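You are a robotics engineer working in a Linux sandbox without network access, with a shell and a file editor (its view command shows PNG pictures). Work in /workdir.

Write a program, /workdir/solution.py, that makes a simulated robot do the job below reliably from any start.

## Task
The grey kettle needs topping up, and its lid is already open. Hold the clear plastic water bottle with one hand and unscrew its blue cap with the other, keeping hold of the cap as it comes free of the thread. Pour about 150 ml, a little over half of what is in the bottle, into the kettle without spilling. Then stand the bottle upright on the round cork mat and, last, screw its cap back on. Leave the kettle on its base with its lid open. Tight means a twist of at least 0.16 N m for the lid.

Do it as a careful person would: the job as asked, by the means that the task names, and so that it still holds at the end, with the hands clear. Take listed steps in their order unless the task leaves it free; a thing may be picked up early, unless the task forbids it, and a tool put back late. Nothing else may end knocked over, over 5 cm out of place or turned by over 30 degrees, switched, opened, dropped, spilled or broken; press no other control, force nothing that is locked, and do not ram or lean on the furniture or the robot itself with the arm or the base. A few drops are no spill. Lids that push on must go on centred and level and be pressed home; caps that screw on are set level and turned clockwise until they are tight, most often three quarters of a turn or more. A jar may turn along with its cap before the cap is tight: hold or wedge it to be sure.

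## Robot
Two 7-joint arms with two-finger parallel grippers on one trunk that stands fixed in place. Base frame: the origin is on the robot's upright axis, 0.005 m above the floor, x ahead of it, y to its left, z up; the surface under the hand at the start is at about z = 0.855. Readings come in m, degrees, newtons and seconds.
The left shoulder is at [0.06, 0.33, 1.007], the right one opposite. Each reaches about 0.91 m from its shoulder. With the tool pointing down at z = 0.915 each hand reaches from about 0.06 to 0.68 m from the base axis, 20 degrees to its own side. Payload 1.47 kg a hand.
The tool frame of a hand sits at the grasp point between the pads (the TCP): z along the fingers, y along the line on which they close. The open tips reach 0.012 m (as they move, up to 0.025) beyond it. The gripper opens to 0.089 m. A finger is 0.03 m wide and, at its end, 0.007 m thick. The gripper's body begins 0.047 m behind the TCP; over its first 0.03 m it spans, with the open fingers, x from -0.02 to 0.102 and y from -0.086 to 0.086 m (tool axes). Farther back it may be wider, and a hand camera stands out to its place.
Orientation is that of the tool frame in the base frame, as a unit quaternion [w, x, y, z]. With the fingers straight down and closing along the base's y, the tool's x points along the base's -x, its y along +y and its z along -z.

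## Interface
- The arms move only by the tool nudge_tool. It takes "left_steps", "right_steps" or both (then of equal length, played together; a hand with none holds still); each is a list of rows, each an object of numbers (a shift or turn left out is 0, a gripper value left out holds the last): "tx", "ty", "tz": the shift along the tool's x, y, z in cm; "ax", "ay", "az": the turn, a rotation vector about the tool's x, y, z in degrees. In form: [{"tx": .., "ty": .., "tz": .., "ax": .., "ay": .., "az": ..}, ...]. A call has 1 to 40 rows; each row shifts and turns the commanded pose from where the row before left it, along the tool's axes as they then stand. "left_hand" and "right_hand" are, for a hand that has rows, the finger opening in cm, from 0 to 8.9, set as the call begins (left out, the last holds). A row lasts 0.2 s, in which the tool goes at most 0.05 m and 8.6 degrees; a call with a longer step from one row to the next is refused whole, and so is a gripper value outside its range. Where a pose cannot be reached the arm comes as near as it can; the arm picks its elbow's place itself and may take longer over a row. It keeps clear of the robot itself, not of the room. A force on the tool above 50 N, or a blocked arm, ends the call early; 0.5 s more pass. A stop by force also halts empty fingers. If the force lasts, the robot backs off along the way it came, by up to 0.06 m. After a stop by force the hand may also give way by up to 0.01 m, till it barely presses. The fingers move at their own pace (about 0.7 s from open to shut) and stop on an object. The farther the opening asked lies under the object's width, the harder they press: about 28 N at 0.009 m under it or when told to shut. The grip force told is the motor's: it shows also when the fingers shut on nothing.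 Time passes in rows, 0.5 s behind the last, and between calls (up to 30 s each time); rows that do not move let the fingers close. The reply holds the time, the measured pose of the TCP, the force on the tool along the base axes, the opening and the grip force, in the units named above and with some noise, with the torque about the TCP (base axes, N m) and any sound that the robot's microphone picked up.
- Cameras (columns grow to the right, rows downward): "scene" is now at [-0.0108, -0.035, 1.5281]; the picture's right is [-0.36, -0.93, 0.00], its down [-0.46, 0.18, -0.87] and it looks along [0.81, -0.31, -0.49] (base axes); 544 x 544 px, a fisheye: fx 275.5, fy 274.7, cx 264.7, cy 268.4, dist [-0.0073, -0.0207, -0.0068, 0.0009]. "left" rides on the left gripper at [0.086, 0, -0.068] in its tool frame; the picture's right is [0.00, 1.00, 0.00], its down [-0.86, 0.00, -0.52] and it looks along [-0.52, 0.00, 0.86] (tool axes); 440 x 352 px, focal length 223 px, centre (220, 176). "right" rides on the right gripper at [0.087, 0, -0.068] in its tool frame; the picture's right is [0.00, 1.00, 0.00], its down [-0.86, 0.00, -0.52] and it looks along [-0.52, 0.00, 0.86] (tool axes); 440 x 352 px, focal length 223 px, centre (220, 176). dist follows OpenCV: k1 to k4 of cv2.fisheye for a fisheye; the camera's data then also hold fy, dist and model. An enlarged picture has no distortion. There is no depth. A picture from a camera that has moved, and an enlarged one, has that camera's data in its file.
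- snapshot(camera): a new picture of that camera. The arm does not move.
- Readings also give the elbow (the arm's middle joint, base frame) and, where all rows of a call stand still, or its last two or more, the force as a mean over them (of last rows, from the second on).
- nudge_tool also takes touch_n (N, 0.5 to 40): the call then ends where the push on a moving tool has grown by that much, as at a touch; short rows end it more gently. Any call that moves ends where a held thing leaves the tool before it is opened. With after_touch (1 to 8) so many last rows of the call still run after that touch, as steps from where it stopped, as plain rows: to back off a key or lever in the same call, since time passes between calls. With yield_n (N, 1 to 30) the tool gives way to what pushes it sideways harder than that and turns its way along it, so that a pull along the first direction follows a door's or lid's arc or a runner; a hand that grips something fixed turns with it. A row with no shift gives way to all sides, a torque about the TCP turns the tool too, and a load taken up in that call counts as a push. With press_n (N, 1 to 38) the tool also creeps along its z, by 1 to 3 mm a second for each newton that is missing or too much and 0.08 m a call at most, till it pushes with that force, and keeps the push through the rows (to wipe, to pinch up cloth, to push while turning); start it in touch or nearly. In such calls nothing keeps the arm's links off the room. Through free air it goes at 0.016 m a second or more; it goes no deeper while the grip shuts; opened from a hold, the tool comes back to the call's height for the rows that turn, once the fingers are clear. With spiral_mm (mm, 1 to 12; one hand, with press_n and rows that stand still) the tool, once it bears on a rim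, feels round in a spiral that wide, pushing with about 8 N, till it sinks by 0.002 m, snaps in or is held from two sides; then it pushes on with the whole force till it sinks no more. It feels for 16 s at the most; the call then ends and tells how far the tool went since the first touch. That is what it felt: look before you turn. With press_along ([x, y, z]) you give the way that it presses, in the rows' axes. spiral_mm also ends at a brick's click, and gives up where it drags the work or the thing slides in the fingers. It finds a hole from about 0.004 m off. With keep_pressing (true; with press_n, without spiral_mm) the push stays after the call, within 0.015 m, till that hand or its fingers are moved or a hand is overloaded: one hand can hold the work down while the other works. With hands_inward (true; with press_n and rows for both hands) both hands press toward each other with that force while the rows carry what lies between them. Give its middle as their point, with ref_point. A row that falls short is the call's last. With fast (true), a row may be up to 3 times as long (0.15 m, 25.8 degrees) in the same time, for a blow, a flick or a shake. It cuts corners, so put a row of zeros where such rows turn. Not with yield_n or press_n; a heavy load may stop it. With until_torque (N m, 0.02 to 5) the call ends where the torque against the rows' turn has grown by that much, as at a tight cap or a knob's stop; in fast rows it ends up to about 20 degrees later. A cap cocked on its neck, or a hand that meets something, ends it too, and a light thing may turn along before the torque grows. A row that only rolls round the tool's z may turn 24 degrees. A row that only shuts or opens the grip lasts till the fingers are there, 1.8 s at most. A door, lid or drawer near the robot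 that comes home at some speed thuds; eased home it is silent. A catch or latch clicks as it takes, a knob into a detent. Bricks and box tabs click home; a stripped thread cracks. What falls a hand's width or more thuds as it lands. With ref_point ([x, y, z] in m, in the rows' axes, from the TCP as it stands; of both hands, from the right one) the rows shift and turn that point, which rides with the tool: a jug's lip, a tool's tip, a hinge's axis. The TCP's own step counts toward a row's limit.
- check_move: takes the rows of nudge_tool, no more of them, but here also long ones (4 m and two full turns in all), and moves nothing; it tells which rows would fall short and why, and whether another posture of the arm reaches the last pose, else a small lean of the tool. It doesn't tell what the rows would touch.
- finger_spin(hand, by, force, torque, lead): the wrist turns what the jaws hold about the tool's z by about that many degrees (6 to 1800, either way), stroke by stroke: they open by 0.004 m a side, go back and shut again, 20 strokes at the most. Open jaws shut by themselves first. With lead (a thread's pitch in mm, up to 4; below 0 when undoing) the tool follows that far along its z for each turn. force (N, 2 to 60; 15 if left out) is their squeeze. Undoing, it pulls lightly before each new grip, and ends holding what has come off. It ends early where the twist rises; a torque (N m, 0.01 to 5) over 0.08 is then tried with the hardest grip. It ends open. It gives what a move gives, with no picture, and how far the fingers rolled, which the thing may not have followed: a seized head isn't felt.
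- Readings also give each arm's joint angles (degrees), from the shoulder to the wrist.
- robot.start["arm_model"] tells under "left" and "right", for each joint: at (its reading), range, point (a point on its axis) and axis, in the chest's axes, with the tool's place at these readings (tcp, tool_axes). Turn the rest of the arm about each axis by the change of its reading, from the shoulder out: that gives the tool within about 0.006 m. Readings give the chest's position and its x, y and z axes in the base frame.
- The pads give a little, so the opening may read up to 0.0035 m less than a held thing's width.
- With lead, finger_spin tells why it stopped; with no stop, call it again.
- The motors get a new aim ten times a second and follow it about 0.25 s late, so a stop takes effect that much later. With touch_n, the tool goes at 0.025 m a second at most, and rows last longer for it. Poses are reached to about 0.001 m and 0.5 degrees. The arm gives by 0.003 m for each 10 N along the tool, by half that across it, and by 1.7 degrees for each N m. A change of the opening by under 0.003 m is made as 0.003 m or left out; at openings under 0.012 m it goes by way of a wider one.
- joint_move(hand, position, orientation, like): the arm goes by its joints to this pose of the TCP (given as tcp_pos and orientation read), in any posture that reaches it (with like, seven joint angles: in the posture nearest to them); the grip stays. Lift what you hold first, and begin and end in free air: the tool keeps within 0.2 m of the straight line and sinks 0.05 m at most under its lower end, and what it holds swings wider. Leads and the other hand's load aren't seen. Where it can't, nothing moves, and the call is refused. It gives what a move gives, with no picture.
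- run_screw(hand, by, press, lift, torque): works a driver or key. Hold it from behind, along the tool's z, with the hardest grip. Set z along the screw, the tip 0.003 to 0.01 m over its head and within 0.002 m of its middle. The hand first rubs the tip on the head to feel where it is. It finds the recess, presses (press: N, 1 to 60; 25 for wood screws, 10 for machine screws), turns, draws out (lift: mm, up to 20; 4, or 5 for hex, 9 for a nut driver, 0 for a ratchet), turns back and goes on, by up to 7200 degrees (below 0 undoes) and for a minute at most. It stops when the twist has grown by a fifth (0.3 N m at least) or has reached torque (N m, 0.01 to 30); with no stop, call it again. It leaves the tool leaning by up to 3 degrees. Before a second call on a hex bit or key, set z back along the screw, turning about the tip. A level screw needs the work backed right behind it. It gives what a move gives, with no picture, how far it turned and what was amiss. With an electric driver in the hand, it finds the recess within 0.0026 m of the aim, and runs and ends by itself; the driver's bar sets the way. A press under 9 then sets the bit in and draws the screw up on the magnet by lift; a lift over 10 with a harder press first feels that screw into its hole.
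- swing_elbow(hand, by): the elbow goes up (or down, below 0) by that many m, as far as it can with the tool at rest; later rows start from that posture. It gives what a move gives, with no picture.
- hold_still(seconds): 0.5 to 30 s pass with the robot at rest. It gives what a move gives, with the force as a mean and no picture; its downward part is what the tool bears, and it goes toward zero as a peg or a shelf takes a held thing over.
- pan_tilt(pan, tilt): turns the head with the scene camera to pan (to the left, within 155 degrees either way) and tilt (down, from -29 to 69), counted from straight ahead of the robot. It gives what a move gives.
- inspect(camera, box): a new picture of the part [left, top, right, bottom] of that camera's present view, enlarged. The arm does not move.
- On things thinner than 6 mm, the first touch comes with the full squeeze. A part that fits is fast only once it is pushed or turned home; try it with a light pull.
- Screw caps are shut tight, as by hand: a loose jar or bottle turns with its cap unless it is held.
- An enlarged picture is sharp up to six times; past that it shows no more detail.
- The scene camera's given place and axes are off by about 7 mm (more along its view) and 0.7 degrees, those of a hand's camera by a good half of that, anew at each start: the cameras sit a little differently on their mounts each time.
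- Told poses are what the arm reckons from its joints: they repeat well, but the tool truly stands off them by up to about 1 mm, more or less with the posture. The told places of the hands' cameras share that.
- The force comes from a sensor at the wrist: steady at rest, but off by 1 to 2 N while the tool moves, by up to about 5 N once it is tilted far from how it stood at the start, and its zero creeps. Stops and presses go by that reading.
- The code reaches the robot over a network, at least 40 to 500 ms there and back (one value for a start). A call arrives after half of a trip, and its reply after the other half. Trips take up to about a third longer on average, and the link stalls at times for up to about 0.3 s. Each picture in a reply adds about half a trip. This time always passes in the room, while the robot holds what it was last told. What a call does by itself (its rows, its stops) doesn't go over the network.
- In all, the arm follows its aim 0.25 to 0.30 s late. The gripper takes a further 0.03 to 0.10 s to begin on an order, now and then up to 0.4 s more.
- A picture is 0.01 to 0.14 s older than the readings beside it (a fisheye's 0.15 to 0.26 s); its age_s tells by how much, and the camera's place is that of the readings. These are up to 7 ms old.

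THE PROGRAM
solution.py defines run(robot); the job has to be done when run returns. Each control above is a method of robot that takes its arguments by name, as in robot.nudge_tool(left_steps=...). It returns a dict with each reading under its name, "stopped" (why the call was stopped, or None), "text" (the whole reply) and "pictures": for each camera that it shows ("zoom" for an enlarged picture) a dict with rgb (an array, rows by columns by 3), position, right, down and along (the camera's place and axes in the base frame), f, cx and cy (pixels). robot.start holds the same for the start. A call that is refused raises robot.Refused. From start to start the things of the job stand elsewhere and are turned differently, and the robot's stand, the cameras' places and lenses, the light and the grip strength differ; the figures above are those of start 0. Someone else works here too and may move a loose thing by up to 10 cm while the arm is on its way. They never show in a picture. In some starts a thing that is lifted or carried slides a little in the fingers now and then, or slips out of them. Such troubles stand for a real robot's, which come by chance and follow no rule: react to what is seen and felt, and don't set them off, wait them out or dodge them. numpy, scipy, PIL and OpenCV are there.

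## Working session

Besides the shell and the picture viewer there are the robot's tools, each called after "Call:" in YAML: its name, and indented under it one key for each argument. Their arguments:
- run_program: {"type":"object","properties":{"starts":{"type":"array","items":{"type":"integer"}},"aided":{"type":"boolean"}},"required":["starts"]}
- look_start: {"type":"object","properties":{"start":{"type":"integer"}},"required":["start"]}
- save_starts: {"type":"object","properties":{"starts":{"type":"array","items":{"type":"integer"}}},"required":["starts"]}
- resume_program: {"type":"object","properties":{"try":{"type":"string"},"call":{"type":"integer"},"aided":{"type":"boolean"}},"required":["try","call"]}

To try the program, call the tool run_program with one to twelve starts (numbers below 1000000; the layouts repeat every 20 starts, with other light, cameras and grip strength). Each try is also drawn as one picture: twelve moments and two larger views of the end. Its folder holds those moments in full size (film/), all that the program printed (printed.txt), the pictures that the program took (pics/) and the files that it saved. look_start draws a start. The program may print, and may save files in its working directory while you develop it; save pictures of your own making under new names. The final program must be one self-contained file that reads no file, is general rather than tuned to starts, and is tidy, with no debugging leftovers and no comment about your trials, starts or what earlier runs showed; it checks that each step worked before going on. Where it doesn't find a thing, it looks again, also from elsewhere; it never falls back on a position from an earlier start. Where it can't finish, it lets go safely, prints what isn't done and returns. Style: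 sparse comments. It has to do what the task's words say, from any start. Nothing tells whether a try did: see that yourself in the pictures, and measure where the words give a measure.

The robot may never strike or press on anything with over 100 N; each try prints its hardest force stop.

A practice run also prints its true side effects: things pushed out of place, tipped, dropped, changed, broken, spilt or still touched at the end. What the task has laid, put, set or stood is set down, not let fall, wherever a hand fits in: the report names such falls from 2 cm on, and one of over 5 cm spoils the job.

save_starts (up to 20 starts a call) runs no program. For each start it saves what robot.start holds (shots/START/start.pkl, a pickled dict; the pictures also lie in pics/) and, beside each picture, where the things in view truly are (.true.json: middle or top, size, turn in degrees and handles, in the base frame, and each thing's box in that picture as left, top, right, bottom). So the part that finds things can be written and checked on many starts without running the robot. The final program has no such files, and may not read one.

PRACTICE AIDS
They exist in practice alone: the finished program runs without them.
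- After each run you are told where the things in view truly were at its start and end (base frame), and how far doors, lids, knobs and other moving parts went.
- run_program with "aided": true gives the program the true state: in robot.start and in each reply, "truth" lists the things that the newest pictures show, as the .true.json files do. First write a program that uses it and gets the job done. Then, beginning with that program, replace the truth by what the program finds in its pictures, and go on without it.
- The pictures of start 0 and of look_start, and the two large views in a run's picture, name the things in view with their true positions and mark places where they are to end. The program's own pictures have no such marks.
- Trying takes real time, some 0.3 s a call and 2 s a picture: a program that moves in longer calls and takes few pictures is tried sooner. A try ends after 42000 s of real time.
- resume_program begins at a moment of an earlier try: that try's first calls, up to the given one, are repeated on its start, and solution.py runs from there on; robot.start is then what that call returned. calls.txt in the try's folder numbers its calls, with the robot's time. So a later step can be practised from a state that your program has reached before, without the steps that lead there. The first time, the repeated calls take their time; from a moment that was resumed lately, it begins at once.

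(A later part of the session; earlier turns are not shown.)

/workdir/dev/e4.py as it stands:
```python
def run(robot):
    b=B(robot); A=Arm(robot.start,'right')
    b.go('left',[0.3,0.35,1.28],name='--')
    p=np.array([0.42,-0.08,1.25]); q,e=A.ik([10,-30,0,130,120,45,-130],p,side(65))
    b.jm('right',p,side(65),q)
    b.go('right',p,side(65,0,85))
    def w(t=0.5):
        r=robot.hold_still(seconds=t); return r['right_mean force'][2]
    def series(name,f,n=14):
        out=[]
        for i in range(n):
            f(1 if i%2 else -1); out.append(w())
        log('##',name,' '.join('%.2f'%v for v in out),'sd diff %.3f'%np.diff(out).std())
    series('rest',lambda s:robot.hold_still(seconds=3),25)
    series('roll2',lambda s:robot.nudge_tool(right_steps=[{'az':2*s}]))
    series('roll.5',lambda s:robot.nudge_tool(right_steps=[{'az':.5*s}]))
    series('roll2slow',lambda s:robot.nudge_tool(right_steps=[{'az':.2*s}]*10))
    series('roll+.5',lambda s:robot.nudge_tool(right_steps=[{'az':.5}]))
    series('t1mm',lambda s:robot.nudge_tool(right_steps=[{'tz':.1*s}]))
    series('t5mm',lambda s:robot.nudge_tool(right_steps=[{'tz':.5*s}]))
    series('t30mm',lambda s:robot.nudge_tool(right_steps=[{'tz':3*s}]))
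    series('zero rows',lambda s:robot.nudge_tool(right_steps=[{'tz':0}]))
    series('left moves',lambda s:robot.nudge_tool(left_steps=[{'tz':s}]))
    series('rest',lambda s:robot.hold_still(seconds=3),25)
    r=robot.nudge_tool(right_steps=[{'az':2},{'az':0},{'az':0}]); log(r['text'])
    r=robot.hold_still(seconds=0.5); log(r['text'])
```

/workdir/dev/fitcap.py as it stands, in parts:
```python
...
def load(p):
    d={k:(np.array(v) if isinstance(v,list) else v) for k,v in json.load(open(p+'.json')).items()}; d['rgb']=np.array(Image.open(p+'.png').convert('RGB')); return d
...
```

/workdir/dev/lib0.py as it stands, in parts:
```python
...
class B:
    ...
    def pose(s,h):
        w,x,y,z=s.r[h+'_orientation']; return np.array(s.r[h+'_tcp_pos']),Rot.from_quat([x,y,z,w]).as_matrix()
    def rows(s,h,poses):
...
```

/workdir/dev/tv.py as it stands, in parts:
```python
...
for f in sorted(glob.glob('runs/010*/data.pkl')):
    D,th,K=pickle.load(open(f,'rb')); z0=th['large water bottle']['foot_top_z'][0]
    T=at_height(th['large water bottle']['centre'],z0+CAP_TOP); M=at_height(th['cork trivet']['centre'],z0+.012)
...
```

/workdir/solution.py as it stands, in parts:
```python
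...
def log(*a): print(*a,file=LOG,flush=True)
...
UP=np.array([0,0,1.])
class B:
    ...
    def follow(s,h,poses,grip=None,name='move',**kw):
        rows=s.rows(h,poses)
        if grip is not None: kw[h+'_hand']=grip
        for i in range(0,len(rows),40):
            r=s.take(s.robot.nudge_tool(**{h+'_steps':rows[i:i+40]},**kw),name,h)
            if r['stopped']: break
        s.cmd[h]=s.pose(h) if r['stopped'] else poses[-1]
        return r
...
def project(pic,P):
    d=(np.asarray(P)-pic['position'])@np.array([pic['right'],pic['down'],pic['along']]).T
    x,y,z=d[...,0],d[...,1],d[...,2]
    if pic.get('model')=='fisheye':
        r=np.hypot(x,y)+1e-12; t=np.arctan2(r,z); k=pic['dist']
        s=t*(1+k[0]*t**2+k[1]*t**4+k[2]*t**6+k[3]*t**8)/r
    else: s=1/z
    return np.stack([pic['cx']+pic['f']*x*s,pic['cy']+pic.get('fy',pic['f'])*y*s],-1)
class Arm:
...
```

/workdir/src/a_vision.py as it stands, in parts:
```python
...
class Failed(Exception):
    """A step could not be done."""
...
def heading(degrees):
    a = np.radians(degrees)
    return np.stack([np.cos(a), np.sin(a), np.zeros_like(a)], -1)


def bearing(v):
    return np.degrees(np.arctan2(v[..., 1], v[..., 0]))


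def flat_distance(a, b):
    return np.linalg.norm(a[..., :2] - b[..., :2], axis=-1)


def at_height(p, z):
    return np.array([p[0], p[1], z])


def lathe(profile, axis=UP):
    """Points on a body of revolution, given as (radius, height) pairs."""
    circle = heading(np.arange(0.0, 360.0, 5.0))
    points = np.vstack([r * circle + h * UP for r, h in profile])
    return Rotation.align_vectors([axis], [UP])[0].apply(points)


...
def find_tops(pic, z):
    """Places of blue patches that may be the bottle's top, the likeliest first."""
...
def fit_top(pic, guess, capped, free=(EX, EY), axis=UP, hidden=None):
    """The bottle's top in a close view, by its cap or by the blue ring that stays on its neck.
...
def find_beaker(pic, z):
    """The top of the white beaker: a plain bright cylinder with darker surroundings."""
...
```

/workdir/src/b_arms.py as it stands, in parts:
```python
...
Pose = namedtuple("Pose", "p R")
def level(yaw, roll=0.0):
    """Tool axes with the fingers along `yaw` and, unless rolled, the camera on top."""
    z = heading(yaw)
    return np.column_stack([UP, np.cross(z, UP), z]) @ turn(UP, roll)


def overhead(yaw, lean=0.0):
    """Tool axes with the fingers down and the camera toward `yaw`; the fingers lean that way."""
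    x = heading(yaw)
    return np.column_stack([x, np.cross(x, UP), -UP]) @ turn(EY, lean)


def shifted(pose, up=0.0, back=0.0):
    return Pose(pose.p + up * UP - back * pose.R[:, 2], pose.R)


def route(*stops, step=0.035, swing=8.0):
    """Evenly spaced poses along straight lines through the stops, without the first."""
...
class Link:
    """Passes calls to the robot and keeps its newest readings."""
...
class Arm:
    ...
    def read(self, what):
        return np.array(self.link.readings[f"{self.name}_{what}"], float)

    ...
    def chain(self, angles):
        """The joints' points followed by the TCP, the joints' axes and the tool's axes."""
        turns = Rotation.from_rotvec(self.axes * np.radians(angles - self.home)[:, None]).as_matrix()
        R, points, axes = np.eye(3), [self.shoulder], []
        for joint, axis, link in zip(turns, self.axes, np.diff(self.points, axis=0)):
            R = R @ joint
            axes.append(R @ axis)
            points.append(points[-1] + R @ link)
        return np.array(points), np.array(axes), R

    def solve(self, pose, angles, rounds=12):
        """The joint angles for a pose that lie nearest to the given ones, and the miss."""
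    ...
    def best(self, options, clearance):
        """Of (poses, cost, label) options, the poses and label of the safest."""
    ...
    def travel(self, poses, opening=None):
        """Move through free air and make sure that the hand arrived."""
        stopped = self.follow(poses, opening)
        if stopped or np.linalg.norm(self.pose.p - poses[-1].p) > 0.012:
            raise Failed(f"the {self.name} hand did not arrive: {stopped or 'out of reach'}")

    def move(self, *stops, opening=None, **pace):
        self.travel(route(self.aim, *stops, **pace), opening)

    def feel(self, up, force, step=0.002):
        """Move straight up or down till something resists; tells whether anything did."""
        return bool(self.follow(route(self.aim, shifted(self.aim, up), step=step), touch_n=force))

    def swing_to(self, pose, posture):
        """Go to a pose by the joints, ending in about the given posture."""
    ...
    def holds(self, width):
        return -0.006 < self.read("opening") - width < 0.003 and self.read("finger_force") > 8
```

```bash
cd /workdir && cat > src/c_job.py <<'EOF'


# --------------------------------------------------------------------- job

LEFT_REST = Pose(np.array([0.33, 0.42, 1.29]), overhead(130))
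RIGHT_REST = Pose(np.array([0.33, -0.44, 1.29]), overhead(120))
HEAD_VIEWS = [(0, 45), (25, 50), (-25, 50), (0, 30)]


class Job:
    def __init__(self, robot):
        self.link = Link(robot)
        self.left, self.right = Arm(self.link, "left"), Arm(self.link, "right")
        self.counter = COUNTER_GUESS
        self.head_view, self.head_camera, self.head_error = None, None, np.zeros(3)
        self.top = self.kettle = self.mat = self.beaker = None
        self.capped = True
        self.lean = 0.0

    # Looking

    def look(self, view=HEAD_VIEWS[0]):
        if view != self.head_view:
            self.link.call("pan_tilt", pan=view[0], tilt=view[1])
            self.head_view = view
        pic = self.link.call("snapshot", camera="scene")["pictures"]["scene"]
        self.head_camera = pic
        return {**pic, "position": pic["position"] + self.head_error}

    def close_up(self, point, radius, arm=None):
        """An enlarged picture around a point, from the arm's camera or else from the head."""
        camera = arm.camera() if arm else self.head_camera
        size = np.array(camera["rgb"].shape[1::-1])
        half = radius * camera["f"] / np.linalg.norm(point - camera["position"])
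        half = np.clip(half / size[1], 1 / 12, 0.45) * size
        middle = np.clip(project(camera, point), half, size - half)
        box = np.r_[middle - half, middle + half].astype(int).tolist()
        pic = self.link.call("inspect", camera=arm.name if arm else "scene", box=box)["pictures"]["zoom"]
        return pic if arm else {**pic, "position": pic["position"] + self.head_error}

    def search(self, name, finder):
        for view in HEAD_VIEWS:
            place = finder(self.look(view))
            if place is not None:
                return place
        for hand in ("left", "right"):
            place = finder(self.link.call("snapshot", camera=hand)["pictures"][hand])
            if place is not None:
                return place
        raise Failed(f"the {name} was not found")

    def glance_at_top(self, guess):
        return fit_top(self.close_up(guess, 0.08), guess, self.capped)

    def find_bottle(self):
        def finder(pic):
            checked = map(self.glance_at_top, find_tops(pic, self.counter + CAP_TOP)[:3])
            return next((top for top in checked if top is not None), None)
        return self.search("bottle", finder)

    def find_kettle(self):
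        z = self.counter + KETTLE_HEIGHT

        def finder(pic):
            rough = find_kettle(pic, z)
            return None if rough is None else find_kettle(self.close_up(rough - 0.06 * UP, 0.17), z, rough, 0.03)
        self.kettle = self.search("kettle", finder)

    def find_mat(self):
        self.mat = self.search("mat", lambda pic: find_mat(pic, self.counter + MAT_HEIGHT))

    def survey(self):
        self.left.swing_to(LEFT_REST, [-20, -20, 0, 85, 0, 115, 110])
        self.right.swing_to(RIGHT_REST, [-20, -20, 0, 85, 0, 115, -140])
        self.find_kettle()
        self.find_mat()
        self.beaker = find_beaker(self.head_camera, self.counter + BEAKER_HEIGHT)

    def sight(self, arm, poses, guess, free=(EX, EY), held=None):
        """Locate the bottle's top from two rolls of a hand, which cancels its camera's offset."""
        places, rows = [], []
        for pose in poses:
            if pose is not arm.aim:
                arm.move(pose)
            hidden = None if held is None else arm.pose.p + held @ arm.pose.R.T
            top = fit_top(self.close_up(guess - 0.01 * UP, 0.045, arm), guess, self.capped, free, hidden=hidden)
            if top is None or (places and np.linalg.norm(top - places[0]) > 0.012):
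                return None
            places.append(top)
            rows.append(np.hstack([np.eye(3), arm.pose.R]))
        small_offset = np.hstack([np.zeros((3, 3)), 0.05 * np.eye(3)])
        fit = np.linalg.lstsq(np.vstack([*rows, small_offset]), np.r_[np.ravel(places), 0, 0, 0], rcond=None)[0]
        note("sight", arm.name, "guess", guess, "seen", *places, "top", fit[:3], "bias", fit[3:])  #DEV
        return fit[:3]

    # Keeping clear

    def posts(self):
        """The things in the way as upright cylinders (top, radius); the kettle's spout is on its left."""
        rim = self.kettle
        posts = [(rim, 0.068), (rim - 0.12 * UP, 0.08), (rim + 0.055 * EY, 0.025),
                 (rim - 0.075 * EY + 0.125 * UP, 0.065), (rim + [-0.09, -0.06, -0.15], 0.03)]
        return posts if self.beaker is None else posts + [(self.beaker, BEAKER_RADIUS)]

    def clearance(self, points):
        gaps = [points[:, 2] - self.counter]
        for top, radius in self.posts():
            out = np.array([flat_distance(points, top) - radius, points[:, 2] - top[2]])
            gaps.append(np.hypot(*np.maximum(out, 0)) + np.minimum(out.max(0), 0))
        return np.min(gaps, 0)

    def grip_yaws(self, place):
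        """Directions from which the right hand might hold a bottle there, with their costs."""
        outward = bearing(place - self.right.shoulder)
        return [(outward + a, abs(a - 24) / 200) for a in range(0, 73, 6)]

    # The bottle

    def take_bottle(self):
        for _ in range(5):
            if self.reach_bottle():
                self.right.grip(2 * BOTTLE_RADIUS - 0.014)
                if self.right.holds(2 * BOTTLE_RADIUS):
                    return
                self.right.grip(WIDE_OPEN)
            self.withdraw_right()
        raise Failed("the bottle could not be gripped")

    def approach(self, top, yaw):
        """Poses from over the bottle down to the grip."""
        grip = Pose(top - (CAP_TOP - GRIP_HEIGHT) * UP, level(yaw))
        return [shifted(grip, 0.23, 0.05), shifted(grip, 0.11, 0.04), shifted(grip, 0.0, 0.02), grip]

    def reach_bottle(self):
        """Bring the open right hand round the bottle; false if it is not where it was seen."""
        right = self.right
        seen = self.find_bottle()

        def option(yaw, cost):
            stops = self.approach(seen, yaw)
            views = [Pose(stops[0].p, level(yaw, roll)) for roll in (30, -25)]
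            way = route(right.aim, Pose(at_height(stops[0].p, max(right.aim.p[2], stops[0].p[2])), views[0].R), views[0])
            return way + route(*views, *stops), cost, (yaw, way, views[1])

        yaw, way, second_view = right.best([option(*y) for y in self.grip_yaws(seen)], self.clearance)[1]
        note("plan grip", yaw, right.record)  #DEV
        right.travel(way, WIDE_OPEN)
        top = self.sight(right, [right.aim, second_view], seen, free=np.eye(3))
        if top is None:
            return False
        over, beside, low, grip = self.approach(top, yaw)
        for stops in ([over, beside], [low, grip]):
            right.move(*stops, step=0.025)
            again = self.glance_at_top(seen)
            note("again", again, seen)  #DEV
            if again is None or flat_distance(again, seen) > 0.004:
                return False
        self.top = top
        return True

    def withdraw_right(self):
        rise = self.counter + CAP_TOP + 0.08 - self.right.aim.p[2]
        self.right.move(shifted(self.right.aim, 0.0, 0.02), shifted(self.right.aim, rise, 0.05), step=0.025)

    def carry_route(self, goal):
        """Poses that take the upright bottle to a goal, round whatever stands between."""
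        poses = route(self.right.aim, goal, step=0.02, swing=6.0)
        for top, radius in self.posts():
            room = min(radius + BOTTLE_RADIUS + 0.03, flat_distance(goal.p, top), flat_distance(poses[0].p, top))
            poses = [Pose(p + max(0.0, room - flat_distance(p, top)) * heading(bearing(p - top)), R) for p, R in poses]
        return route(self.right.aim, *poses, step=0.03)

    # The cap

    def over_top(self, yaw, rise=0.0):
        """The left hand's pose that holds the cap `rise` above its tight seat."""
        R = overhead(yaw, self.lean)
        return Pose(self.top + rise * UP - CAP_DEPTH * R[:, 2], R)

    def twist(self, first, last, rise=0.0, pitch=0.0, swing=8.0):
        yaws = np.linspace(first, last, int(abs(last - first) / swing) + 2)[1:]
        return [self.over_top(yaw, rise + pitch * (yaw - first) / 360) for yaw in yaws]

    def come_over_top(self, end, held):
        """Centre the left hand over the bottle at one end (0 or 1) of the yaws that it can turn through."""
        left, hover = self.left, 0.04
        outward = bearing(self.top - left.shoulder)
        left.move(Pose((left.aim.p + self.over_top(outward, hover).p) / 2, overhead(outward + 70, self.lean)),
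                  self.over_top(outward, hover), opening=0.0 if self.capped else None)
        span = []
        for way in (-1, 1):
            margins = left.margins([self.over_top(outward + way * a, hover) for a in range(5, 165, 5)], self.clearance)
            span.append(outward + way * 5 * len(list(takewhile(lambda m: m > 0.25, margins))))
        note("span", outward, span, self.lean)  #DEV
        if span[1] - span[0] < 45:
            raise Failed("the left hand cannot reach the bottle's top")
        views = [np.clip(span[end] + (60, -60)[end], *span), span[end]]
        left.travel(self.twist(outward, views[0], hover, swing=self.fastest_twist))
        top = self.sight(left, [left.aim, self.over_top(views[1], hover)], self.top, held=held)
        if top is None:
            raise Failed("the bottle's top was not seen from above")
        self.top = at_height(top, self.top[2])
        return span

    @property
    def fastest_twist(self):
        return 8.0 if self.lean else 20.0

    def uncap(self):
        left = self.left
        farthest = max(flat_distance(place, left.shoulder) for place in (self.top, self.mat))
        self.lean = 14.0 if farthest > 0.555 else 0.0
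        first, last = self.come_over_top(0, lathe([(0.012, -0.02), (0.012, 0.0)]))
        left.move(self.over_top(first, 0.026))
        if not left.feel(-0.025, 3.0, step=0.0015):
            raise Failed("the cap was not felt")
        tip = left.pose.p + FINGER_REACH * left.pose.R[:, 2]
        self.top = at_height(self.top, tip[2] - 0.016 * np.tan(np.radians(self.lean)))
        self.counter = self.top[2] - CAP_TOP
        note("felt", self.top)  #DEV
        left.move(self.over_top(first, 0.022))
        rise = 0.0
        while rise < 4 * THREAD_PITCH:
            left.grip(0.05)
            if rise:
                left.travel(self.twist(last, first, rise, swing=self.fastest_twist))
            else:
                left.move(self.over_top(first), step=0.008)
            left.grip(0.02)
            if not left.holds(0.032):
                raise Failed("the cap could not be gripped")
            left.travel(self.twist(first, first + 8, rise, swing=3.0)
                        + self.twist(first + 8, last, rise, THREAD_PITCH, min(12.0, self.fastest_twist)))
            rise += THREAD_PITCH * (last - first) / 360
            if not left.feel(0.012, 5.0):
                break
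            left.move(self.over_top(last, rise))
        else:
            raise Failed("the cap does not come off")
        self.capped = False
        left.move(self.over_top(last, 0.04), step=0.015)
        self.close_up(self.top + 0.03 * UP, 0.04, left)  #DEV
        self.rest_left()
        if not left.holds(0.032):
            raise Failed("the cap was lost")

    def rest_left(self):
        self.left.move(LEFT_REST, step=0.03)

    def recap(self):
        left = self.left
        held = lathe([(0.018, CAP_DEPTH - 0.003), (0.02, CAP_DEPTH + CAP_HEIGHT + 0.003)])
        last, first = self.come_over_top(1, held)
        left.move(self.over_top(first, 0.014), step=0.015)
        left.feel(-0.011, 8.0)
        note("seated", left.pose.p - self.over_top(first).p)  #DEV
        if STOP == "seat": raise Failed("dev stop")  #DEV
        for _ in range(int(900 / (first - last))):
            down = -UP @ left.aim.R
            rise = left.aim.p[2] - self.over_top(first).p[2]
            if left.follow(self.twist(first, last, rise, swing=8.0), press_n=6.0, press_along=down.tolist(), until_torque=0.25):
                break
            left.aim = Pose(at_height(left.aim.p, left.pose.p[2]), left.aim.R)
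            left.grip(0.05)
            left.travel(self.twist(last, first, left.aim.p[2] - self.over_top(first).p[2], swing=self.fastest_twist))
            left.grip(0.02)
        note("tight", left.pose.p[2] - self.over_top(first).p[2])  #DEV
        left.grip(0.05)
        left.move(shifted(left.aim, 0.04))
        self.capped = True
        self.rest_left()
        self.right.grip(WIDE_OPEN)
        self.withdraw_right()

    # Pouring and setting down

    def pouring_pose(self, yaw, tilt):
        R = level(yaw, tilt)
        mouth = (self.kettle + np.interp(tilt, [0, 60], [0.15, 0.015]) * heading(yaw + 90)
                 + np.interp(tilt, [0, 60, 85], [0.065, 0.075, 0.045]) * UP)
        return Pose(mouth - R @ (self.top_in_hand - MOUTH_DEPTH * EX), R)

    def tilting(self, yaw, first, last, swing=6.0):
        return [self.pouring_pose(yaw, t) for t in np.linspace(first, last, int(abs(last - first) / swing) + 2)[1:]]

    def pour(self):
        right = self.right
        seen = self.glance_at_top(self.top)
        note("ring from head", seen, self.top)  #DEV
        if seen is not None:
            self.head_error = self.head_error + self.top - seen
        self.find_kettle()
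        self.top_in_hand = (self.top - right.pose.p) @ right.pose.R
        note("kettle", self.kettle, "in hand", self.top_in_hand)  #DEV
        right.move(shifted(right.aim, 0.026), step=0.01)
        options = [(self.carry_route(self.pouring_pose(yaw, 0)) + self.tilting(yaw, 0, 100), abs(yaw - 60) / 200, yaw)
                   for yaw in range(36, 115, 6)]
        yaw = right.best(options, self.clearance)[1]
        note("plan pour", yaw, right.record)  #DEV
        right.travel(self.carry_route(self.pouring_pose(yaw, 0)))
        self.dose(yaw)

    def dose(self, yaw):
        pass

    def stand_on_mat(self):
        right = self.right
        self.find_mat()
        inward = heading(bearing(right.shoulder - self.mat))
        options = []
        for offset in (0.0, 0.01, 0.02):
            for yaw, cost in self.grip_yaws(self.mat):
                goal = Pose(at_height(self.mat + offset * inward, right.aim.p[2]), level(yaw))
                options.append((self.carry_route(goal), cost + 15 * offset, (yaw, offset)))
        poses, label = right.best(options, self.clearance)
        note("mat", self.mat, "plan", label, right.record)  #DEV
        right.travel(poses)
        if not right.feel(-0.025, 2.5):
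            raise Failed("the bottle did not meet the mat")
        right.grip(WIDE_OPEN)
        right.grip(2 * BOTTLE_RADIUS - 0.014)
        self.top = right.pose.p + right.pose.R @ self.top_in_hand
        note("top on mat", self.top, self.counter + MAT_HEIGHT + CAP_TOP)  #DEV


def run(robot):
    job = Job(robot)
    steps = [("find the things", job.survey), ("take hold of the bottle", job.take_bottle),
             ("unscrew the cap", job.uncap), ("pour the water", job.pour),
             ("stand the bottle on the mat", job.stand_on_mat), ("screw the cap back on", job.recap)]
    for index, (name, step) in enumerate(steps):
        note("=====", name)  #DEV
        try:
            step()
        except (Failed, robot.Refused) as reason:
            print(f"Stopped: {reason}. Not done: {', '.join(name for name, _ in steps[index:])}.")
            return
EOF
cat > dev/harness.py <<'EOF'


# ---- dev harness
import time as _time, traceback as _tb
np.set_printoptions(precision=4, suppress=True, linewidth=200)
_LOG = open('log.txt', 'w')
def note(*a): print('  *', *[round(float(x), 4) if isinstance(x, (float, np.floating)) else x for x in a], file=_LOG, flush=True)
class _Spy:
    def __init__(s, robot):
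        s.r = robot; s.start = robot.start; s.Refused = robot.Refused; s.n = 0; s.th = {}; s.truth(robot.start)
    def truth(s, r):
        for t in r.get('truth', []):
            if t['name'] in ('large water bottle', 'lid', 'cork trivet', 'kettle base'):
                v = (t.get('centre'), t.get('yaw'), t.get('tilt'))
                if s.th.get(t['name']) != v: print('      T', t['name'], *v, file=_LOG)
                s.th[t['name']] = v
    def __getattr__(s, name):
        def call(**kw):
            w = _time.time(); s.n += 1
            try: r = getattr(s.r, name)(**kw)
            except s.Refused as e:
                print(s.n, name, 'REFUSED', e, file=_LOG, flush=True); raise
            hands = [h for h in ('left', 'right') if h + '_steps' in kw or kw.get('hand') == h] or (['right'] if name == 'hold_still' else [])
            arg = {k: (len(v) if k.endswith('steps') else v) for k, v in kw.items() if k not in ('position', 'orientation', 'like', 'hand', 'press_along', 'box')}
            out = [s.n, name[:6], ' '.join('%s=%s' % (k.replace('_steps', ''), round(v, 2) if isinstance(v, float) else v) for k, v in arg.items()), 't', r.get('time_s'), 'w%.0f' % (_time.time() - w)]
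            for h in hands:
                if h + '_contact_force' in r:
                    out += [r[h + '_tcp_pos'], 'F', r.get(h + '_mean force') or r[h + '_contact_force'], 'M', r[h + '_moment'], 'o', r[h + '_opening'], 'q', [round(v) for v in r[h + '_joint angles']]]
            ex = [l for l in r['text'].split('\n') if not l.startswith(('left_', 'right_', 'time_s', 'chest', 'head', 'left joints', 'right joints')) and 'of its own' not in l]
            print(*out, *(['!!', ex] if ex else []), file=_LOG); s.truth(r); _LOG.flush()
            return r
        return call
_run = run
def run(robot):
    global SPY
    SPY = _Spy(robot)
    try: _run(SPY)
    except Exception: note(_tb.format_exc()); print(_tb.format_exc()[-400:])
EOF
cat > build.py <<'EOF'
"""python3 build.py final | dev [KEY=VALUE ...] [extra.py ...]"""
import sys,glob
src=''.join(open(f).read() for f in sorted(glob.glob('/workdir/src/*.py')))
if sys.argv[1]=='final':
    src=''.join(l for l in src.splitlines(True) if '#DEV' not in l)
else:
    src+=open('/workdir/dev/harness.py').read()+'\nSTOP=None; DRY=False\n'
    for a in sys.argv[2:]: src+=(open(a).read() if a.endswith('.py') else a)+'\n'
open('/workdir/solution.py','w').write(src); compile(src,'solution.py','exec')
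EOF
python3 build.py dev DRY=True
```

```text
(no output)
```

Call:
run_program:
  starts: [4,1]
  aided: true

```text
start 4: the program ran to its end; ended at 11 s after 8 calls; force stops 0; side effects: none; picture: runs/012_start4/film.png
truly, at the start (base frame, m): large water bottle middle [0.422, -0.032, 0.994], turned -53.0 degrees; kettle middle [0.658, -0.17, 0.983], turned -87.0 degrees; cork trivet middle [0.416, 0.214, 0.875], turned 126.0 degrees; lid middle [0.422, -0.032, 1.116], turned -53.0 degrees; kettle lid middle [0.66, -0.192, 1.141], turned to 82.0 degrees (shut 0.0, open 82.0)
truly, at the end (base frame, m): large water bottle middle [0.422, -0.032, 0.994], turned -53.0 degrees; kettle middle [0.658, -0.17, 0.983], turned -87.0 degrees; cork trivet middle [0.416, 0.214, 0.875], turned 126.0 degrees; kettle lid middle [0.66, -0.192, 1.141], turned to 82.0 degrees (shut 0.0, open 82.0)
truly, parts that move: kettle lid turns from 0 (shut) to 82 (open) degrees: 82 at the start, 82 to 82 on the way, 82 at the end
Stopped: the right arm has no safe way. Not done: take hold of the bottle, unscrew the cap, pour the water, stand the bottle on the mat, screw the cap back on.

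start 1: the program ran to its end; ended at 14 s after 8 calls; force stops 0; side effects: none; picture: runs/012_start1/film.png
truly, at the start (base frame, m): large water bottle middle [0.399, -0.023, 0.982], turned 122.0 degrees; kettle middle [0.647, -0.266, 0.971], turned -89.0 degrees; cork trivet middle [0.666, 0.273, 0.863], turned 9.0 degrees; lid middle [0.399, -0.023, 1.104], turned 122.0 degrees; kettle lid middle [0.648, -0.288, 1.129], turned to 82.0 degrees (shut 0.0, open 82.0)
truly, at the end (base frame, m): large water bottle middle [0.399, -0.023, 0.982], turned 122.0 degrees; kettle middle [0.647, -0.266, 0.971], turned -89.0 degrees; cork trivet middle [0.666, 0.273, 0.863], turned 9.0 degrees; kettle lid middle [0.648, -0.288, 1.129], turned to 82.0 degrees (shut 0.0, open 82.0); water heater igniter button middle [0.708, 0.581, 1.377], slid to -0.0 (shut 0.0, open 0.002)
truly, parts that move: kettle lid turns from 0 (shut) to 82 (open) degrees: 82 at the start, 82 to 82 on the way, 82 at the end; water heater igniter button slides from 0 (shut) to 2 (open) mm: -0 at the start, -0 to -0 on the way, -0 at the end
Stopped: the right arm has no safe way. Not done: take hold of the bottle, unscrew the cap, pour the water, stand the bottle on the mat, screw the cap back on.
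```

```bash
cd /workdir && cat runs/012_start4/log.txt | cut -c1-220; cat > dev/mock.py <<'EOF'
import pickle,glob,json,sys,time
src=''.join(open(f).read() for f in sorted(glob.glob('/workdir/src/*.py')))
exec(src)
np.set_printoptions(precision=2,suppress=True,linewidth=200)
NOTES=[]
def note(*a): NOTES.append(a)
STOP=None; DRY=True
def layout(n):
    T={}
    for f in glob.glob(f'/workdir/shots/{n}/**/*.true.json',recursive=True):
        d=json.load(open(f)); d=d if isinstance(d,list) else d.get('things',d)
        for t in d: T[t['name']]=t
    z0=T['large water bottle']['foot_top_z'][0]
    return z0,at_height(T['large water bottle']['centre'],z0+CAP_TOP),at_height(T['kettle']['centre'],z0+KETTLE_HEIGHT)+.031*EY,at_height(T['cork trivet']['centre'],z0+.012)
class Fake:
    class Refused(Exception): pass
    def __init__(s,n): s.start=pickle.load(open(f'/workdir/shots/{n}/start.pkl','rb')); s.qs={'left':[],'right':[]}
    def put(s,h,pose,q):
        s.qs[h].append(q)
        return {h+'_tcp_pos':pose.p,h+'_orientation':np.roll(Rotation.from_matrix(pose.R).as_quat(),1),h+'_joint angles':q,'stopped':None}
    def joint_move(s,hand,position,orientation,like): return s.put(hand,Pose(np.array(position),Rotation.from_quat(np.roll(orientation,-1)).as_matrix()),np.array(like))
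    def nudge_tool(s,**kw):
        h='left' if 'left_steps' in kw else 'right'; arm=getattr(s.job,h); p,R=arm.pose; q=arm.read('joint angles')
        for r in kw[h+'_steps']:
            t=np.array([r['tx'],r['ty'],r['tz']])/100; a=np.array([r['ax'],r['ay'],r['az']])
            assert np.linalg.norm(t)<=.05 and (np.linalg.norm(a)<=8.6 or (np.abs(a[:2]).max()<1e-4 and abs(a[2])<=24)),r
            p=p+R@t; R=R@Rotation.from_rotvec(a,degrees=True).as_matrix(); q=arm.solve(Pose(p,R),q)[0]; s.qs[h].append(q)
        return s.put(h,Pose(p,R),q)
def make(n):
    f=Fake(n); j=f.job=Job(f); j.counter,j.top,j.kettle,j.mat=layout(n)
    j.find_kettle=j.find_mat=lambda:None
    return f,j
EOF
cat > dev/p1.py <<'EOF'
exec(open('/workdir/dev/mock.py').read())
f,j=make(4); right=j.right
right.swing_to(RIGHT_REST, [-20, -20, 0, 85, 0, 115, -140])
yaw=64; stops=j.approach(j.top,yaw)
views = [Pose(stops[0].p, level(yaw, roll)) for roll in (30, -25)]
way = route(right.aim, Pose(at_height(stops[0].p, max(right.aim.p[2], stops[0].p[2])), views[0].R), views[0])+route(*views,*stops)
q=right.read('joint angles')
for p,m in zip(way,right.margins(way,j.clearance)):
    q,e=right.solve(p,q); print(p.p,q.round(),'%.4f %.2f'%(e,m))
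EOF
python3 dev/p1.py
```

```text
      T large water bottle [0.422, -0.032, 0.994] -53.0 0
      T cork trivet [0.416, 0.214, 0.875] 126.0 0
      T lid [0.422, -0.032, 1.116] -53.0 0
  * ===== find the things
1 joint_  t 6.0 w9 [0.33, 0.4195, 1.2904] F [0.0, 0.0, 0.1] M [0.01, -0.01, 0.0] o 0.0889 q [30, -25, -27, 80, -13, 122, 128]
2 joint_  t 8.5 w4 [0.3303, -0.4403, 1.29] F [0.1, 0.1, 0.1] M [-0.01, 0.0, 0.0] o 0.0889 q [-41, -19, 11, 79, 5, 120, -148]
3 pan_ti pan=0 tilt=45 t 9.9 w2
4 snapsh camera=scene t None w1 !! ['taken']
5 inspec camera=scene t None w1
6 snapsh camera=scene t None w1 !! ['taken']
  * ===== take hold of the bottle
7 snapsh camera=scene t None w1 !! ['taken']
8 inspec camera=scene t None w1
[ 0.33 -0.42  1.29] [-21. -19.  13. 167. 197. 144. -41.] 0.0000 -1.65
[ 0.34 -0.39  1.29] [-11. -23.  16. 167. 210. 140. -48.] 0.0000 -2.44
[ 0.34 -0.37  1.29] [ -3. -23.  20. 165. 222. 137. -56.] 0.0000 -3.19
[ 0.35 -0.34  1.29] [  4. -21.  24. 160. 233. 137. -63.] 0.0000 -3.85
[ 0.35 -0.32  1.29] [  8. -17.  27. 154. 241. 139. -70.] 0.0001 -4.40
[ 0.36 -0.29  1.29] [ 11. -11.  31. 146. 248. 142. -75.] 0.0001 -4.83
[ 0.36 -0.27  1.29] [ 13.  -5.  33. 137. 253. 146. -80.] 0.0000 -5.14
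[ 0.37 -0.25  1.29] [ 15.   1.  36. 128. 256. 151. -85.] 0.0000 -5.34
[ 0.37 -0.22  1.29] [ 17.   8.  38. 117. 257. 157. -90.] 0.0000 -5.41
[ 0.38 -0.2   1.29] [ 20.  16.  38. 106. 257. 162. -95.] 0.0000 -5.34
[ 0.38 -0.17  1.29] [  24.   23.   38.   93.  253.  167. -102.] 0.0001 -5.14
[ 0.39 -0.15  1.29] [  30.   30.   35.   80.  248.  170. -111.] 0.0000 -4.79
[ 0.39 -0.13  1.29] [  38.   38.   28.   64.  240.  171. -123.] 0.0000 -4.31
[ 0.4  -0.1   1.29] [  47.   51.   16.   39.  229.  168. -144.] 0.0000 -3.65
[ 0.4  -0.08  1.29] [  49.   69.   30.    9.  184.  162. -177.] 0.0305 -29.38
[ 0.4  -0.08  1.26] [  49.   72.   40.    9.  179.  164. -173.] 0.0187 -17.57
[ 0.4  -0.08  1.23] [  48.   72.   42.   13.  180.  169. -169.] 0.0127 -11.65
[ 0.4  -0.08  1.2 ] [  46.   73.   47.   17.  181.  172. -164.] 0.0057 -4.64
[ 0.4  -0.08  1.2 ] [  46.   73.   48.   17.  180.  172. -157.] 0.0056 -4.54
[ 0.4  -0.08  1.2 ] [  46.   73.   48.   17.  180.  172. -149.] 0.0056 -4.51
[ 0.4  -0.08  1.2 ] [  46.   73.   48.   17.  180.  172. -141.] 0.0056 -4.50
[ 0.4  -0.08  1.2 ] [  46.   73.   48.   17.  180.  172. -133.] 0.0056 -4.50
[ 0.4  -0.08  1.2 ] [  46.   73.   48.   17.  180.  172. -126.] 0.0056 -4.49
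[ 0.4  -0.08  1.2 ] [  46.   73.   48.   17.  180.  172. -118.] 0.0056 -4.50
[ 0.4  -0.08  1.2 ] [  46.   73.   48.   17.  180.  172. -110.] 0.0056 -4.50
[ 0.4  -0.08  1.2 ] [  46.   73.   47.   17.  181.  172. -116.] 0.0057 -4.61
[ 0.4  -0.08  1.2 ] [  46.   73.   47.   17.  182.  172. -122.] 0.0058 -4.67
[ 0.4  -0.08  1.2 ] [  46.   73.   47.   17.  182.  172. -128.] 0.0058 -4.69
[ 0.4  -0.08  1.2 ] [  46.   73.   47.   17.  182.  172. -134.] 0.0058 -4.70
[ 0.4  -0.07  1.17] [  44.   74.   53.   23.  181.  177. -129.] 0.0014 -0.63
[ 0.4  -0.07  1.14] [  46.   78.   57.   18.  181.  176. -124.] 0.0001 -0.61
[ 0.4  -0.07  1.11] [  48.   82.   63.   14.  181.  176. -117.] 0.0000 -0.61
[ 0.4  -0.07  1.08] [  48.   84.   70.   14.  181.  177. -110.] 0.0001 -0.64
[ 0.41 -0.06  1.05] [  43.   85.   78.   23.  181.  182. -102.] 0.0012 -0.60
[ 0.41 -0.06  1.02] [ 39.  88.  85.  31. 180. 186. -95.] 0.0059 -4.85
[ 0.41 -0.05  1.  ] [ 39.  92.  93.  31. 178. 186. -89.] 0.0114 -10.31
[ 0.41 -0.05  0.97] [ 40.  96. 100.  31. 176. 185. -82.] 0.0175 -16.38
[ 0.42 -0.03  0.97] [ 40.  96. 100.  31. 177. 185. -82.] 0.0369 -35.81
```

```bash
cd /workdir && sed -i 's/return np.array(points), np.array(axes), R$/return np.array(points), np.array(axes), R @ self.home_axes/' src/b_arms.py && python3 dev/p1.py | awk 'NR%3==0'; cat > dev/p2.py <<'EOF'
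exec(open('/workdir/dev/mock.py').read())
def trial(n,dtop=0,dmat=0,verbose=True):
    f,j=make(n); NOTES.clear(); T=j.top+dtop; j.mat=j.mat+dmat; t=time.time()
    j.find_bottle=lambda:T; j.glance_at_top=lambda g:g; j.close_up=lambda *a,**k:None
    def sight(arm,poses,guess,**k):
        for p in poses: arm.move(p)
        return guess
    j.sight=sight
    for a in(j.left,j.right):
        a.holds=lambda w:True
    strokes=[0]
    def lfeel(up,force,step=0):
        if up<-.02: j.left.move(shifted(j.left.aim,-.026+.013*np.cos(np.radians(j.lean))+.016*np.tan(np.radians(j.lean))))
        return up<0
    j.left.feel=lfeel
    def rfeel(up,force): j.right.move(Pose(at_height(j.right.aim.p,j.counter+.112),j.right.aim.R)); return True
    j.right.feel=rfeel
    j.dose=lambda yaw:j.right.travel(j.tilting(yaw,0,96)+j.tilting(yaw,96,0))
    j.left.swing_to(LEFT_REST, [-20, -20, 0, 85, 0, 115, 110]); j.right.swing_to(RIGHT_REST, [-20, -20, 0, 85, 0, 115, -140])
    res='ok'
    try:
        for s in (j.take_bottle,j.uncap,j.pour,j.stand_on_mat,j.recap): s()
    except Failed as e: res='FAIL %s %s'%(s.__name__,e)
    out=[]
    for a in NOTES:
        if a[0]=='plan grip': out.append('grip %.0f/%.2f'%a[1:])
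        if a[0]=='plan pour': out.append('pour %.0f/%.2f'%a[1:])
        if a[0]=='mat': out.append('mat %.0f,%.2f/%.2f'%(*a[3],a[4]))
        if a[0]=='span': out.append('span %.0f..%.0f L%.0f'%(a[2][0]-a[1],a[2][1]-a[1],a[3]))
    Q=np.array(f.qs['left']); lim=j.left.limits
    print(n,T[:2],j.mat[:2],*out,'Lmargin %.0f'%np.min([Q-lim[0],lim[1]-Q]),res,'%.1fs'%(time.time()-t))
if __name__=='__main__':
    for n in range(20):
        if n!=9: trial(n)
EOF
python3 dev/p2.py
```

```text
[ 0.34 -0.37  1.29] [ -22.  -14.   -2.   76.   20.  127. -120.] 0.0000 1.00
[ 0.36 -0.29  1.29] [-24. -18.  -1.  88.  40. 123. -99.] 0.0000 1.00
[ 0.37 -0.22  1.29] [-25. -27.   1. 107.  59. 111. -83.] 0.0000 1.00
[ 0.39 -0.15  1.29] [-25. -40.   8. 127.  80.  95. -71.] 0.0000 1.00
[ 0.4  -0.08  1.29] [-22. -52.  22. 141. 107.  72. -61.] 0.0001 1.00
[ 0.4  -0.08  1.2 ] [-20. -53.  25. 154. 114.  73. -74.] 0.0000 1.00
[ 0.4  -0.08  1.2 ] [-23. -54.  27. 154. 115.  75. -96.] 0.0000 1.00
[ 0.4  -0.08  1.2 ] [ -26.  -55.   29.  154.  116.   78. -119.] 0.0000 1.00
[ 0.4  -0.08  1.2 ] [ -25.  -55.   28.  154.  116.   77. -114.] 0.0001 1.00
[ 0.4  -0.07  1.17] [ -23.  -53.   29.  157.  118.   76. -107.] 0.0000 1.00
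[ 0.4  -0.07  1.08] [ -24.  -44.   37.  164.  127.   78. -123.] 0.0000 0.82
[ 0.41 -0.05  1.  ] [ -30.  -26.   48.  164.  134.   81. -143.] 0.0000 0.79
0 [ 0.55 -0.03] [0.41 0.2 ] grip 56/0.30 span -75..75 L14 pour 36/0.02 mat 87,0.00/0.40 span -160..160 L14 Lmargin 13 ok 0.6s
1 [ 0.4  -0.02] [0.67 0.27] grip 84/0.91 span -160..160 L14 pour 60/0.21 mat 69,0.00/0.06 span -65..65 L14 Lmargin -32 ok 0.6s
2 [0.54 0.06] [0.33 0.11] grip 51/0.31 span -160..160 L0 pour 42/0.11 mat 82,0.00/0.49 span -160..160 L0 Lmargin 14 ok 0.5s
3 [0.6  0.12] [0.54 0.34] grip 64/0.35 span -90..90 L14 pour 36/0.04 mat 96,0.00/0.22 span -160..160 L14 Lmargin 9 ok 0.7s
4 [ 0.42 -0.03] [0.42 0.21] grip 69/0.97 span -160..160 L0 pour 60/0.21 mat 87,0.00/0.35 span -160..160 L0 Lmargin 12 ok 0.4s
5 [0.5  0.04] [0.55 0.23] grip 70/0.26 span -160..160 L0 pour 48/0.12 mat 79,0.00/0.14 span -160..160 L0 Lmargin 13 ok 0.5s
6 [0.58 0.3 ] [0.4  0.09] grip 81/0.97 span -160..160 L0 pour 54/0.18 mat 75,0.00/0.52 span -160..160 L0 Lmargin 15 ok 0.4s
7 [0.34 0.01] [0.42 0.29] grip 87/0.94 span -160..160 L0 pour 60/0.21 mat 90,0.00/0.22 span -160..160 L0 Lmargin 14 ok 0.5s
8 [0.41 0.04] [0.53 0.44] grip 89/0.91 span -160..160 L0 pour 60/0.21 mat 83,0.00/0.25 span -160..160 L0 Lmargin 14 ok 0.5s
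10 [ 0.41 -0.04] [0.42 0.19] grip 87/0.88 span -160..160 L0 pour 60/0.21 mat 80,0.00/0.35 span -160..160 L0 Lmargin 13 ok 0.5s
11 [0.57 0.03] [0.43 0.28] grip 66/0.40 span -85..85 L14 pour 42/0.04 mat 95,0.00/0.36 span -160..160 L14 Lmargin 13 ok 0.6s
12 [0.56 0.09] [0.41 0.35] grip 70/0.32 span -115..115 L14 pour 42/0.06 mat 99,0.00/0.14 span 0..0 L14 Lmargin -68 FAIL recap the left hand cannot reach the bottle's top 0.5s
13 [0.32 0.14] [0.47 0.18] grip 85/1.00 span -160..160 L0 pour 60/0.21 mat 82,0.00/0.16 span -160..160 L0 Lmargin 15 ok 0.5s
14 [ 0.44 -0.11] [0.6 0.2] grip 60/0.54 span -90..90 L14 pour 60/0.21 mat 68,0.00/-0.01 span -95..95 L14 Lmargin -32 ok 0.6s
15 [ 0.34 -0.04] [0.57 0.23] grip 95/0.88 span -160..160 L0 pour 60/0.21 mat 72,0.00/0.11 span -160..160 L0 Lmargin 14 ok 0.5s
16 [0.29 0.07] [0.47 0.24] grip 102/0.91 span -160..160 L0 pour 60/0.21 mat 84,0.00/0.18 span -160..160 L0 Lmargin 16 ok 0.5s
17 [ 0.38 -0.06] [0.43 0.42] grip 88/0.88 span -160..160 L0 pour 60/0.21 mat 94,0.00/0.22 span -160..160 L0 Lmargin 9 ok 0.5s
18 [ 0.34 -0.11] [0.55 0.14] grip 86/0.80 span -160..160 L0 pour 60/0.21 mat 68,0.00/0.02 span -160..160 L0 Lmargin 12 ok 0.5s
19 [ 0.34 -0.1 ] [0.49 0.17] grip 99/0.82 span -160..160 L0 pour 60/0.21 mat 74,0.00/0.22 span -160..160 L0 Lmargin 12 ok 0.5s
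```

```bash
cd /workdir && cat > dev/p3.py <<'EOF'
exec(open('/workdir/dev/p2.py').read().split("if __name__")[0])
_best=Arm.best
def best(self,options,clearance):
    poses,label=_best(self,options,clearance)
    ms=list(self.margins(poses,clearance)); k=int(np.argmin(ms)); q=self.read('joint angles')
    for p in poses[:k+1]: q=self.solve(p,q)[0]
    pose=poses[k]; points=self.chain(q)[0]
    centres = np.vstack([np.linspace(points[3], points[5], 6), np.linspace(points[6], pose.p, 4)[:2],points[6] - 0.097 * pose.R[:, 2], pose.p + HAND_BALLS @ pose.R.T])
    c=clearance(centres)-np.r_[np.full(9, 0.05), np.full(len(HAND_BALLS), 0.025)]
    print('    at %d/%d'%(k,len(ms)),'m %.2f'%ms[k],q.round(),'clear %.3f ball %d'%(c.min(),c.argmin()),'elbow',points[3])
    return poses,label
Arm.best=best
for n in map(int,sys.argv[1:]): trial(n)
EOF
python3 dev/p3.py 0 1 3 4 8 12 14 18
```

```text
    at 38/39 m 0.30 [ -17.   15.   36.  137.  137.   61. -166.] clear 0.032 ball 8 elbow [ 0.18 -0.33  1.28]
    at 6/25 m 0.14 [ -19.  -17.   34.  163.  153.   66. -157.] clear 0.006 ball 11 elbow [ 0.03 -0.29  1.3 ]
    at 0/19 m 0.43 [ -19.  -21.   36.  165.  154.   66. -156.] clear 0.017 ball 11 elbow [ 0.01 -0.28  1.3 ]
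0 [ 0.55 -0.03] [0.41 0.2 ] grip 56/0.30 span -75..75 L14 pour 36/0.02 mat 87,0.00/0.40 span -160..160 L14 Lmargin 13 ok 0.6s
    at 0/37 m 1.00 [ -21.  -15.   -1.   75.    5.  125. -135.] clear 0.220 ball 9 elbow [ 0.03 -0.32  1.3 ]
    at 9/27 m 0.21 [ -24.    1.   19.  147.  112.   77. -151.] clear 0.008 ball 11 elbow [ 0.12 -0.34  1.3 ]
    at 1/23 m 0.06 [ -21.    3.   23.  144.  116.   73. -152.] clear 0.002 ball 11 elbow [ 0.13 -0.33  1.3 ]
1 [ 0.4  -0.02] [0.67 0.27] grip 84/0.91 span -160..160 L14 pour 60/0.21 mat 69,0.00/0.06 span -65..65 L14 Lmargin -32 ok 0.6s
    at 38/40 m 0.35 [   4.   30.   30.  112.  134.   49. -163.] clear 0.014 ball 8 elbow [ 0.24 -0.29  1.24]
    at 12/31 m 0.16 [  -4.  -17.   28.  160.  162.   59. -163.] clear 0.006 ball 11 elbow [ 0.02 -0.3   1.3 ]
    at 0/24 m 0.31 [  -5.  -18.   30.  161.  162.   59. -162.] clear 0.012 ball 11 elbow [ 0.02 -0.3   1.3 ]
3 [0.6  0.12] [0.54 0.34] grip 64/0.35 span -90..90 L14 pour 36/0.04 mat 96,0.00/0.22 span -160..160 L14 Lmargin 9 ok 0.7s
    at 0/38 m 1.00 [ -21.  -16.   -1.   76.    6.  124. -135.] clear 0.264 ball 9 elbow [ 0.03 -0.32  1.3 ]
    at 5/23 m 0.21 [ -28.    2.   41.  143.  126.   66. -153.] clear 0.008 ball 11 elbow [ 0.12 -0.32  1.3 ]
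    at 0/15 m 0.38 [ -28.    3.   43.  142.  127.   65. -154.] clear 0.015 ball 11 elbow [ 0.12 -0.32  1.3 ]
4 [ 0.42 -0.03] [0.42 0.21] grip 69/0.97 span -160..160 L0 pour 60/0.21 mat 87,0.00/0.35 span -160..160 L0 Lmargin 12 ok 0.4s
    at 0/37 m 1.00 [ -21.  -15.   -0.   75.    5.  125. -134.] clear 0.259 ball 11 elbow [ 0.04 -0.32  1.3 ]
    at 10/28 m 0.21 [ -18.    5.   23.  141.  119.   70. -151.] clear 0.008 ball 11 elbow [ 0.14 -0.33  1.29]
    at 0/28 m 0.25 [ -17.    6.   25.  140.  120.   68. -152.] clear 0.010 ball 11 elbow [ 0.14 -0.33  1.29]
8 [0.41 0.04] [0.53 0.44] grip 89/0.91 span -160..160 L0 pour 60/0.21 mat 83,0.00/0.25 span -160..160 L0 Lmargin 14 ok 0.6s
    at 37/38 m 0.35 [   0.   27.   29.  119.  127.   56. -160.] clear 0.014 ball 8 elbow [ 0.23 -0.3   1.25]
    at 6/25 m 0.15 [  -5.   -0.   30.  147.  156.   59. -167.] clear 0.006 ball 11 elbow [ 0.11 -0.31  1.3 ]
    at 6/21 m 0.20 [  -0.    9.   37.  137.  150.   56. -168.] clear 0.076 ball 6 elbow [ 0.15 -0.3   1.29]
12 [0.56 0.09] [0.41 0.35] grip 70/0.32 span -115..115 L14 pour 42/0.06 mat 99,0.00/0.14 span 0..0 L14 Lmargin -68 FAIL recap the left hand cannot reach the bottle's top 0.5s
    at 37/38 m 0.57 [ -28.  -11.   33.  163.  124.   80. -154.] clear 0.023 ball 11 elbow [ 0.06 -0.3   1.3 ]
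    at 2/20 m 0.21 [ -32.  -13.   29.  160.  115.   82. -148.] clear 0.008 ball 11 elbow [ 0.05 -0.3   1.3 ]
    at 1/19 m -0.01 [ -29.  -10.   34.  156.  121.   77. -150.] clear -0.000 ball 11 elbow [ 0.07 -0.3   1.3 ]
14 [ 0.44 -0.11] [0.6 0.2] grip 60/0.54 span -90..90 L14 pour 60/0.21 mat 68,0.00/-0.01 span -95..95 L14 Lmargin -32 ok 0.6s
    at 36/37 m 0.92 [ -22.  -10.   16.  162.   89.   94. -153.] clear 0.050 ball 6 elbow [ 0.06 -0.32  1.3 ]
    at 5/23 m 0.21 [ -28.  -20.   10.  166.  101.   87. -146.] clear 0.008 ball 11 elbow [ 0.02 -0.3   1.3 ]
    at 1/19 m 0.02 [ -24.  -19.   15.  165.  109.   83. -147.] clear 0.001 ball 11 elbow [ 0.02 -0.3   1.3 ]
18 [ 0.34 -0.11] [0.55 0.14] grip 86/0.80 span -160..160 L0 pour 60/0.21 mat 68,0.00/0.02 span -160..160 L0 Lmargin 12 ok 0.6s
```

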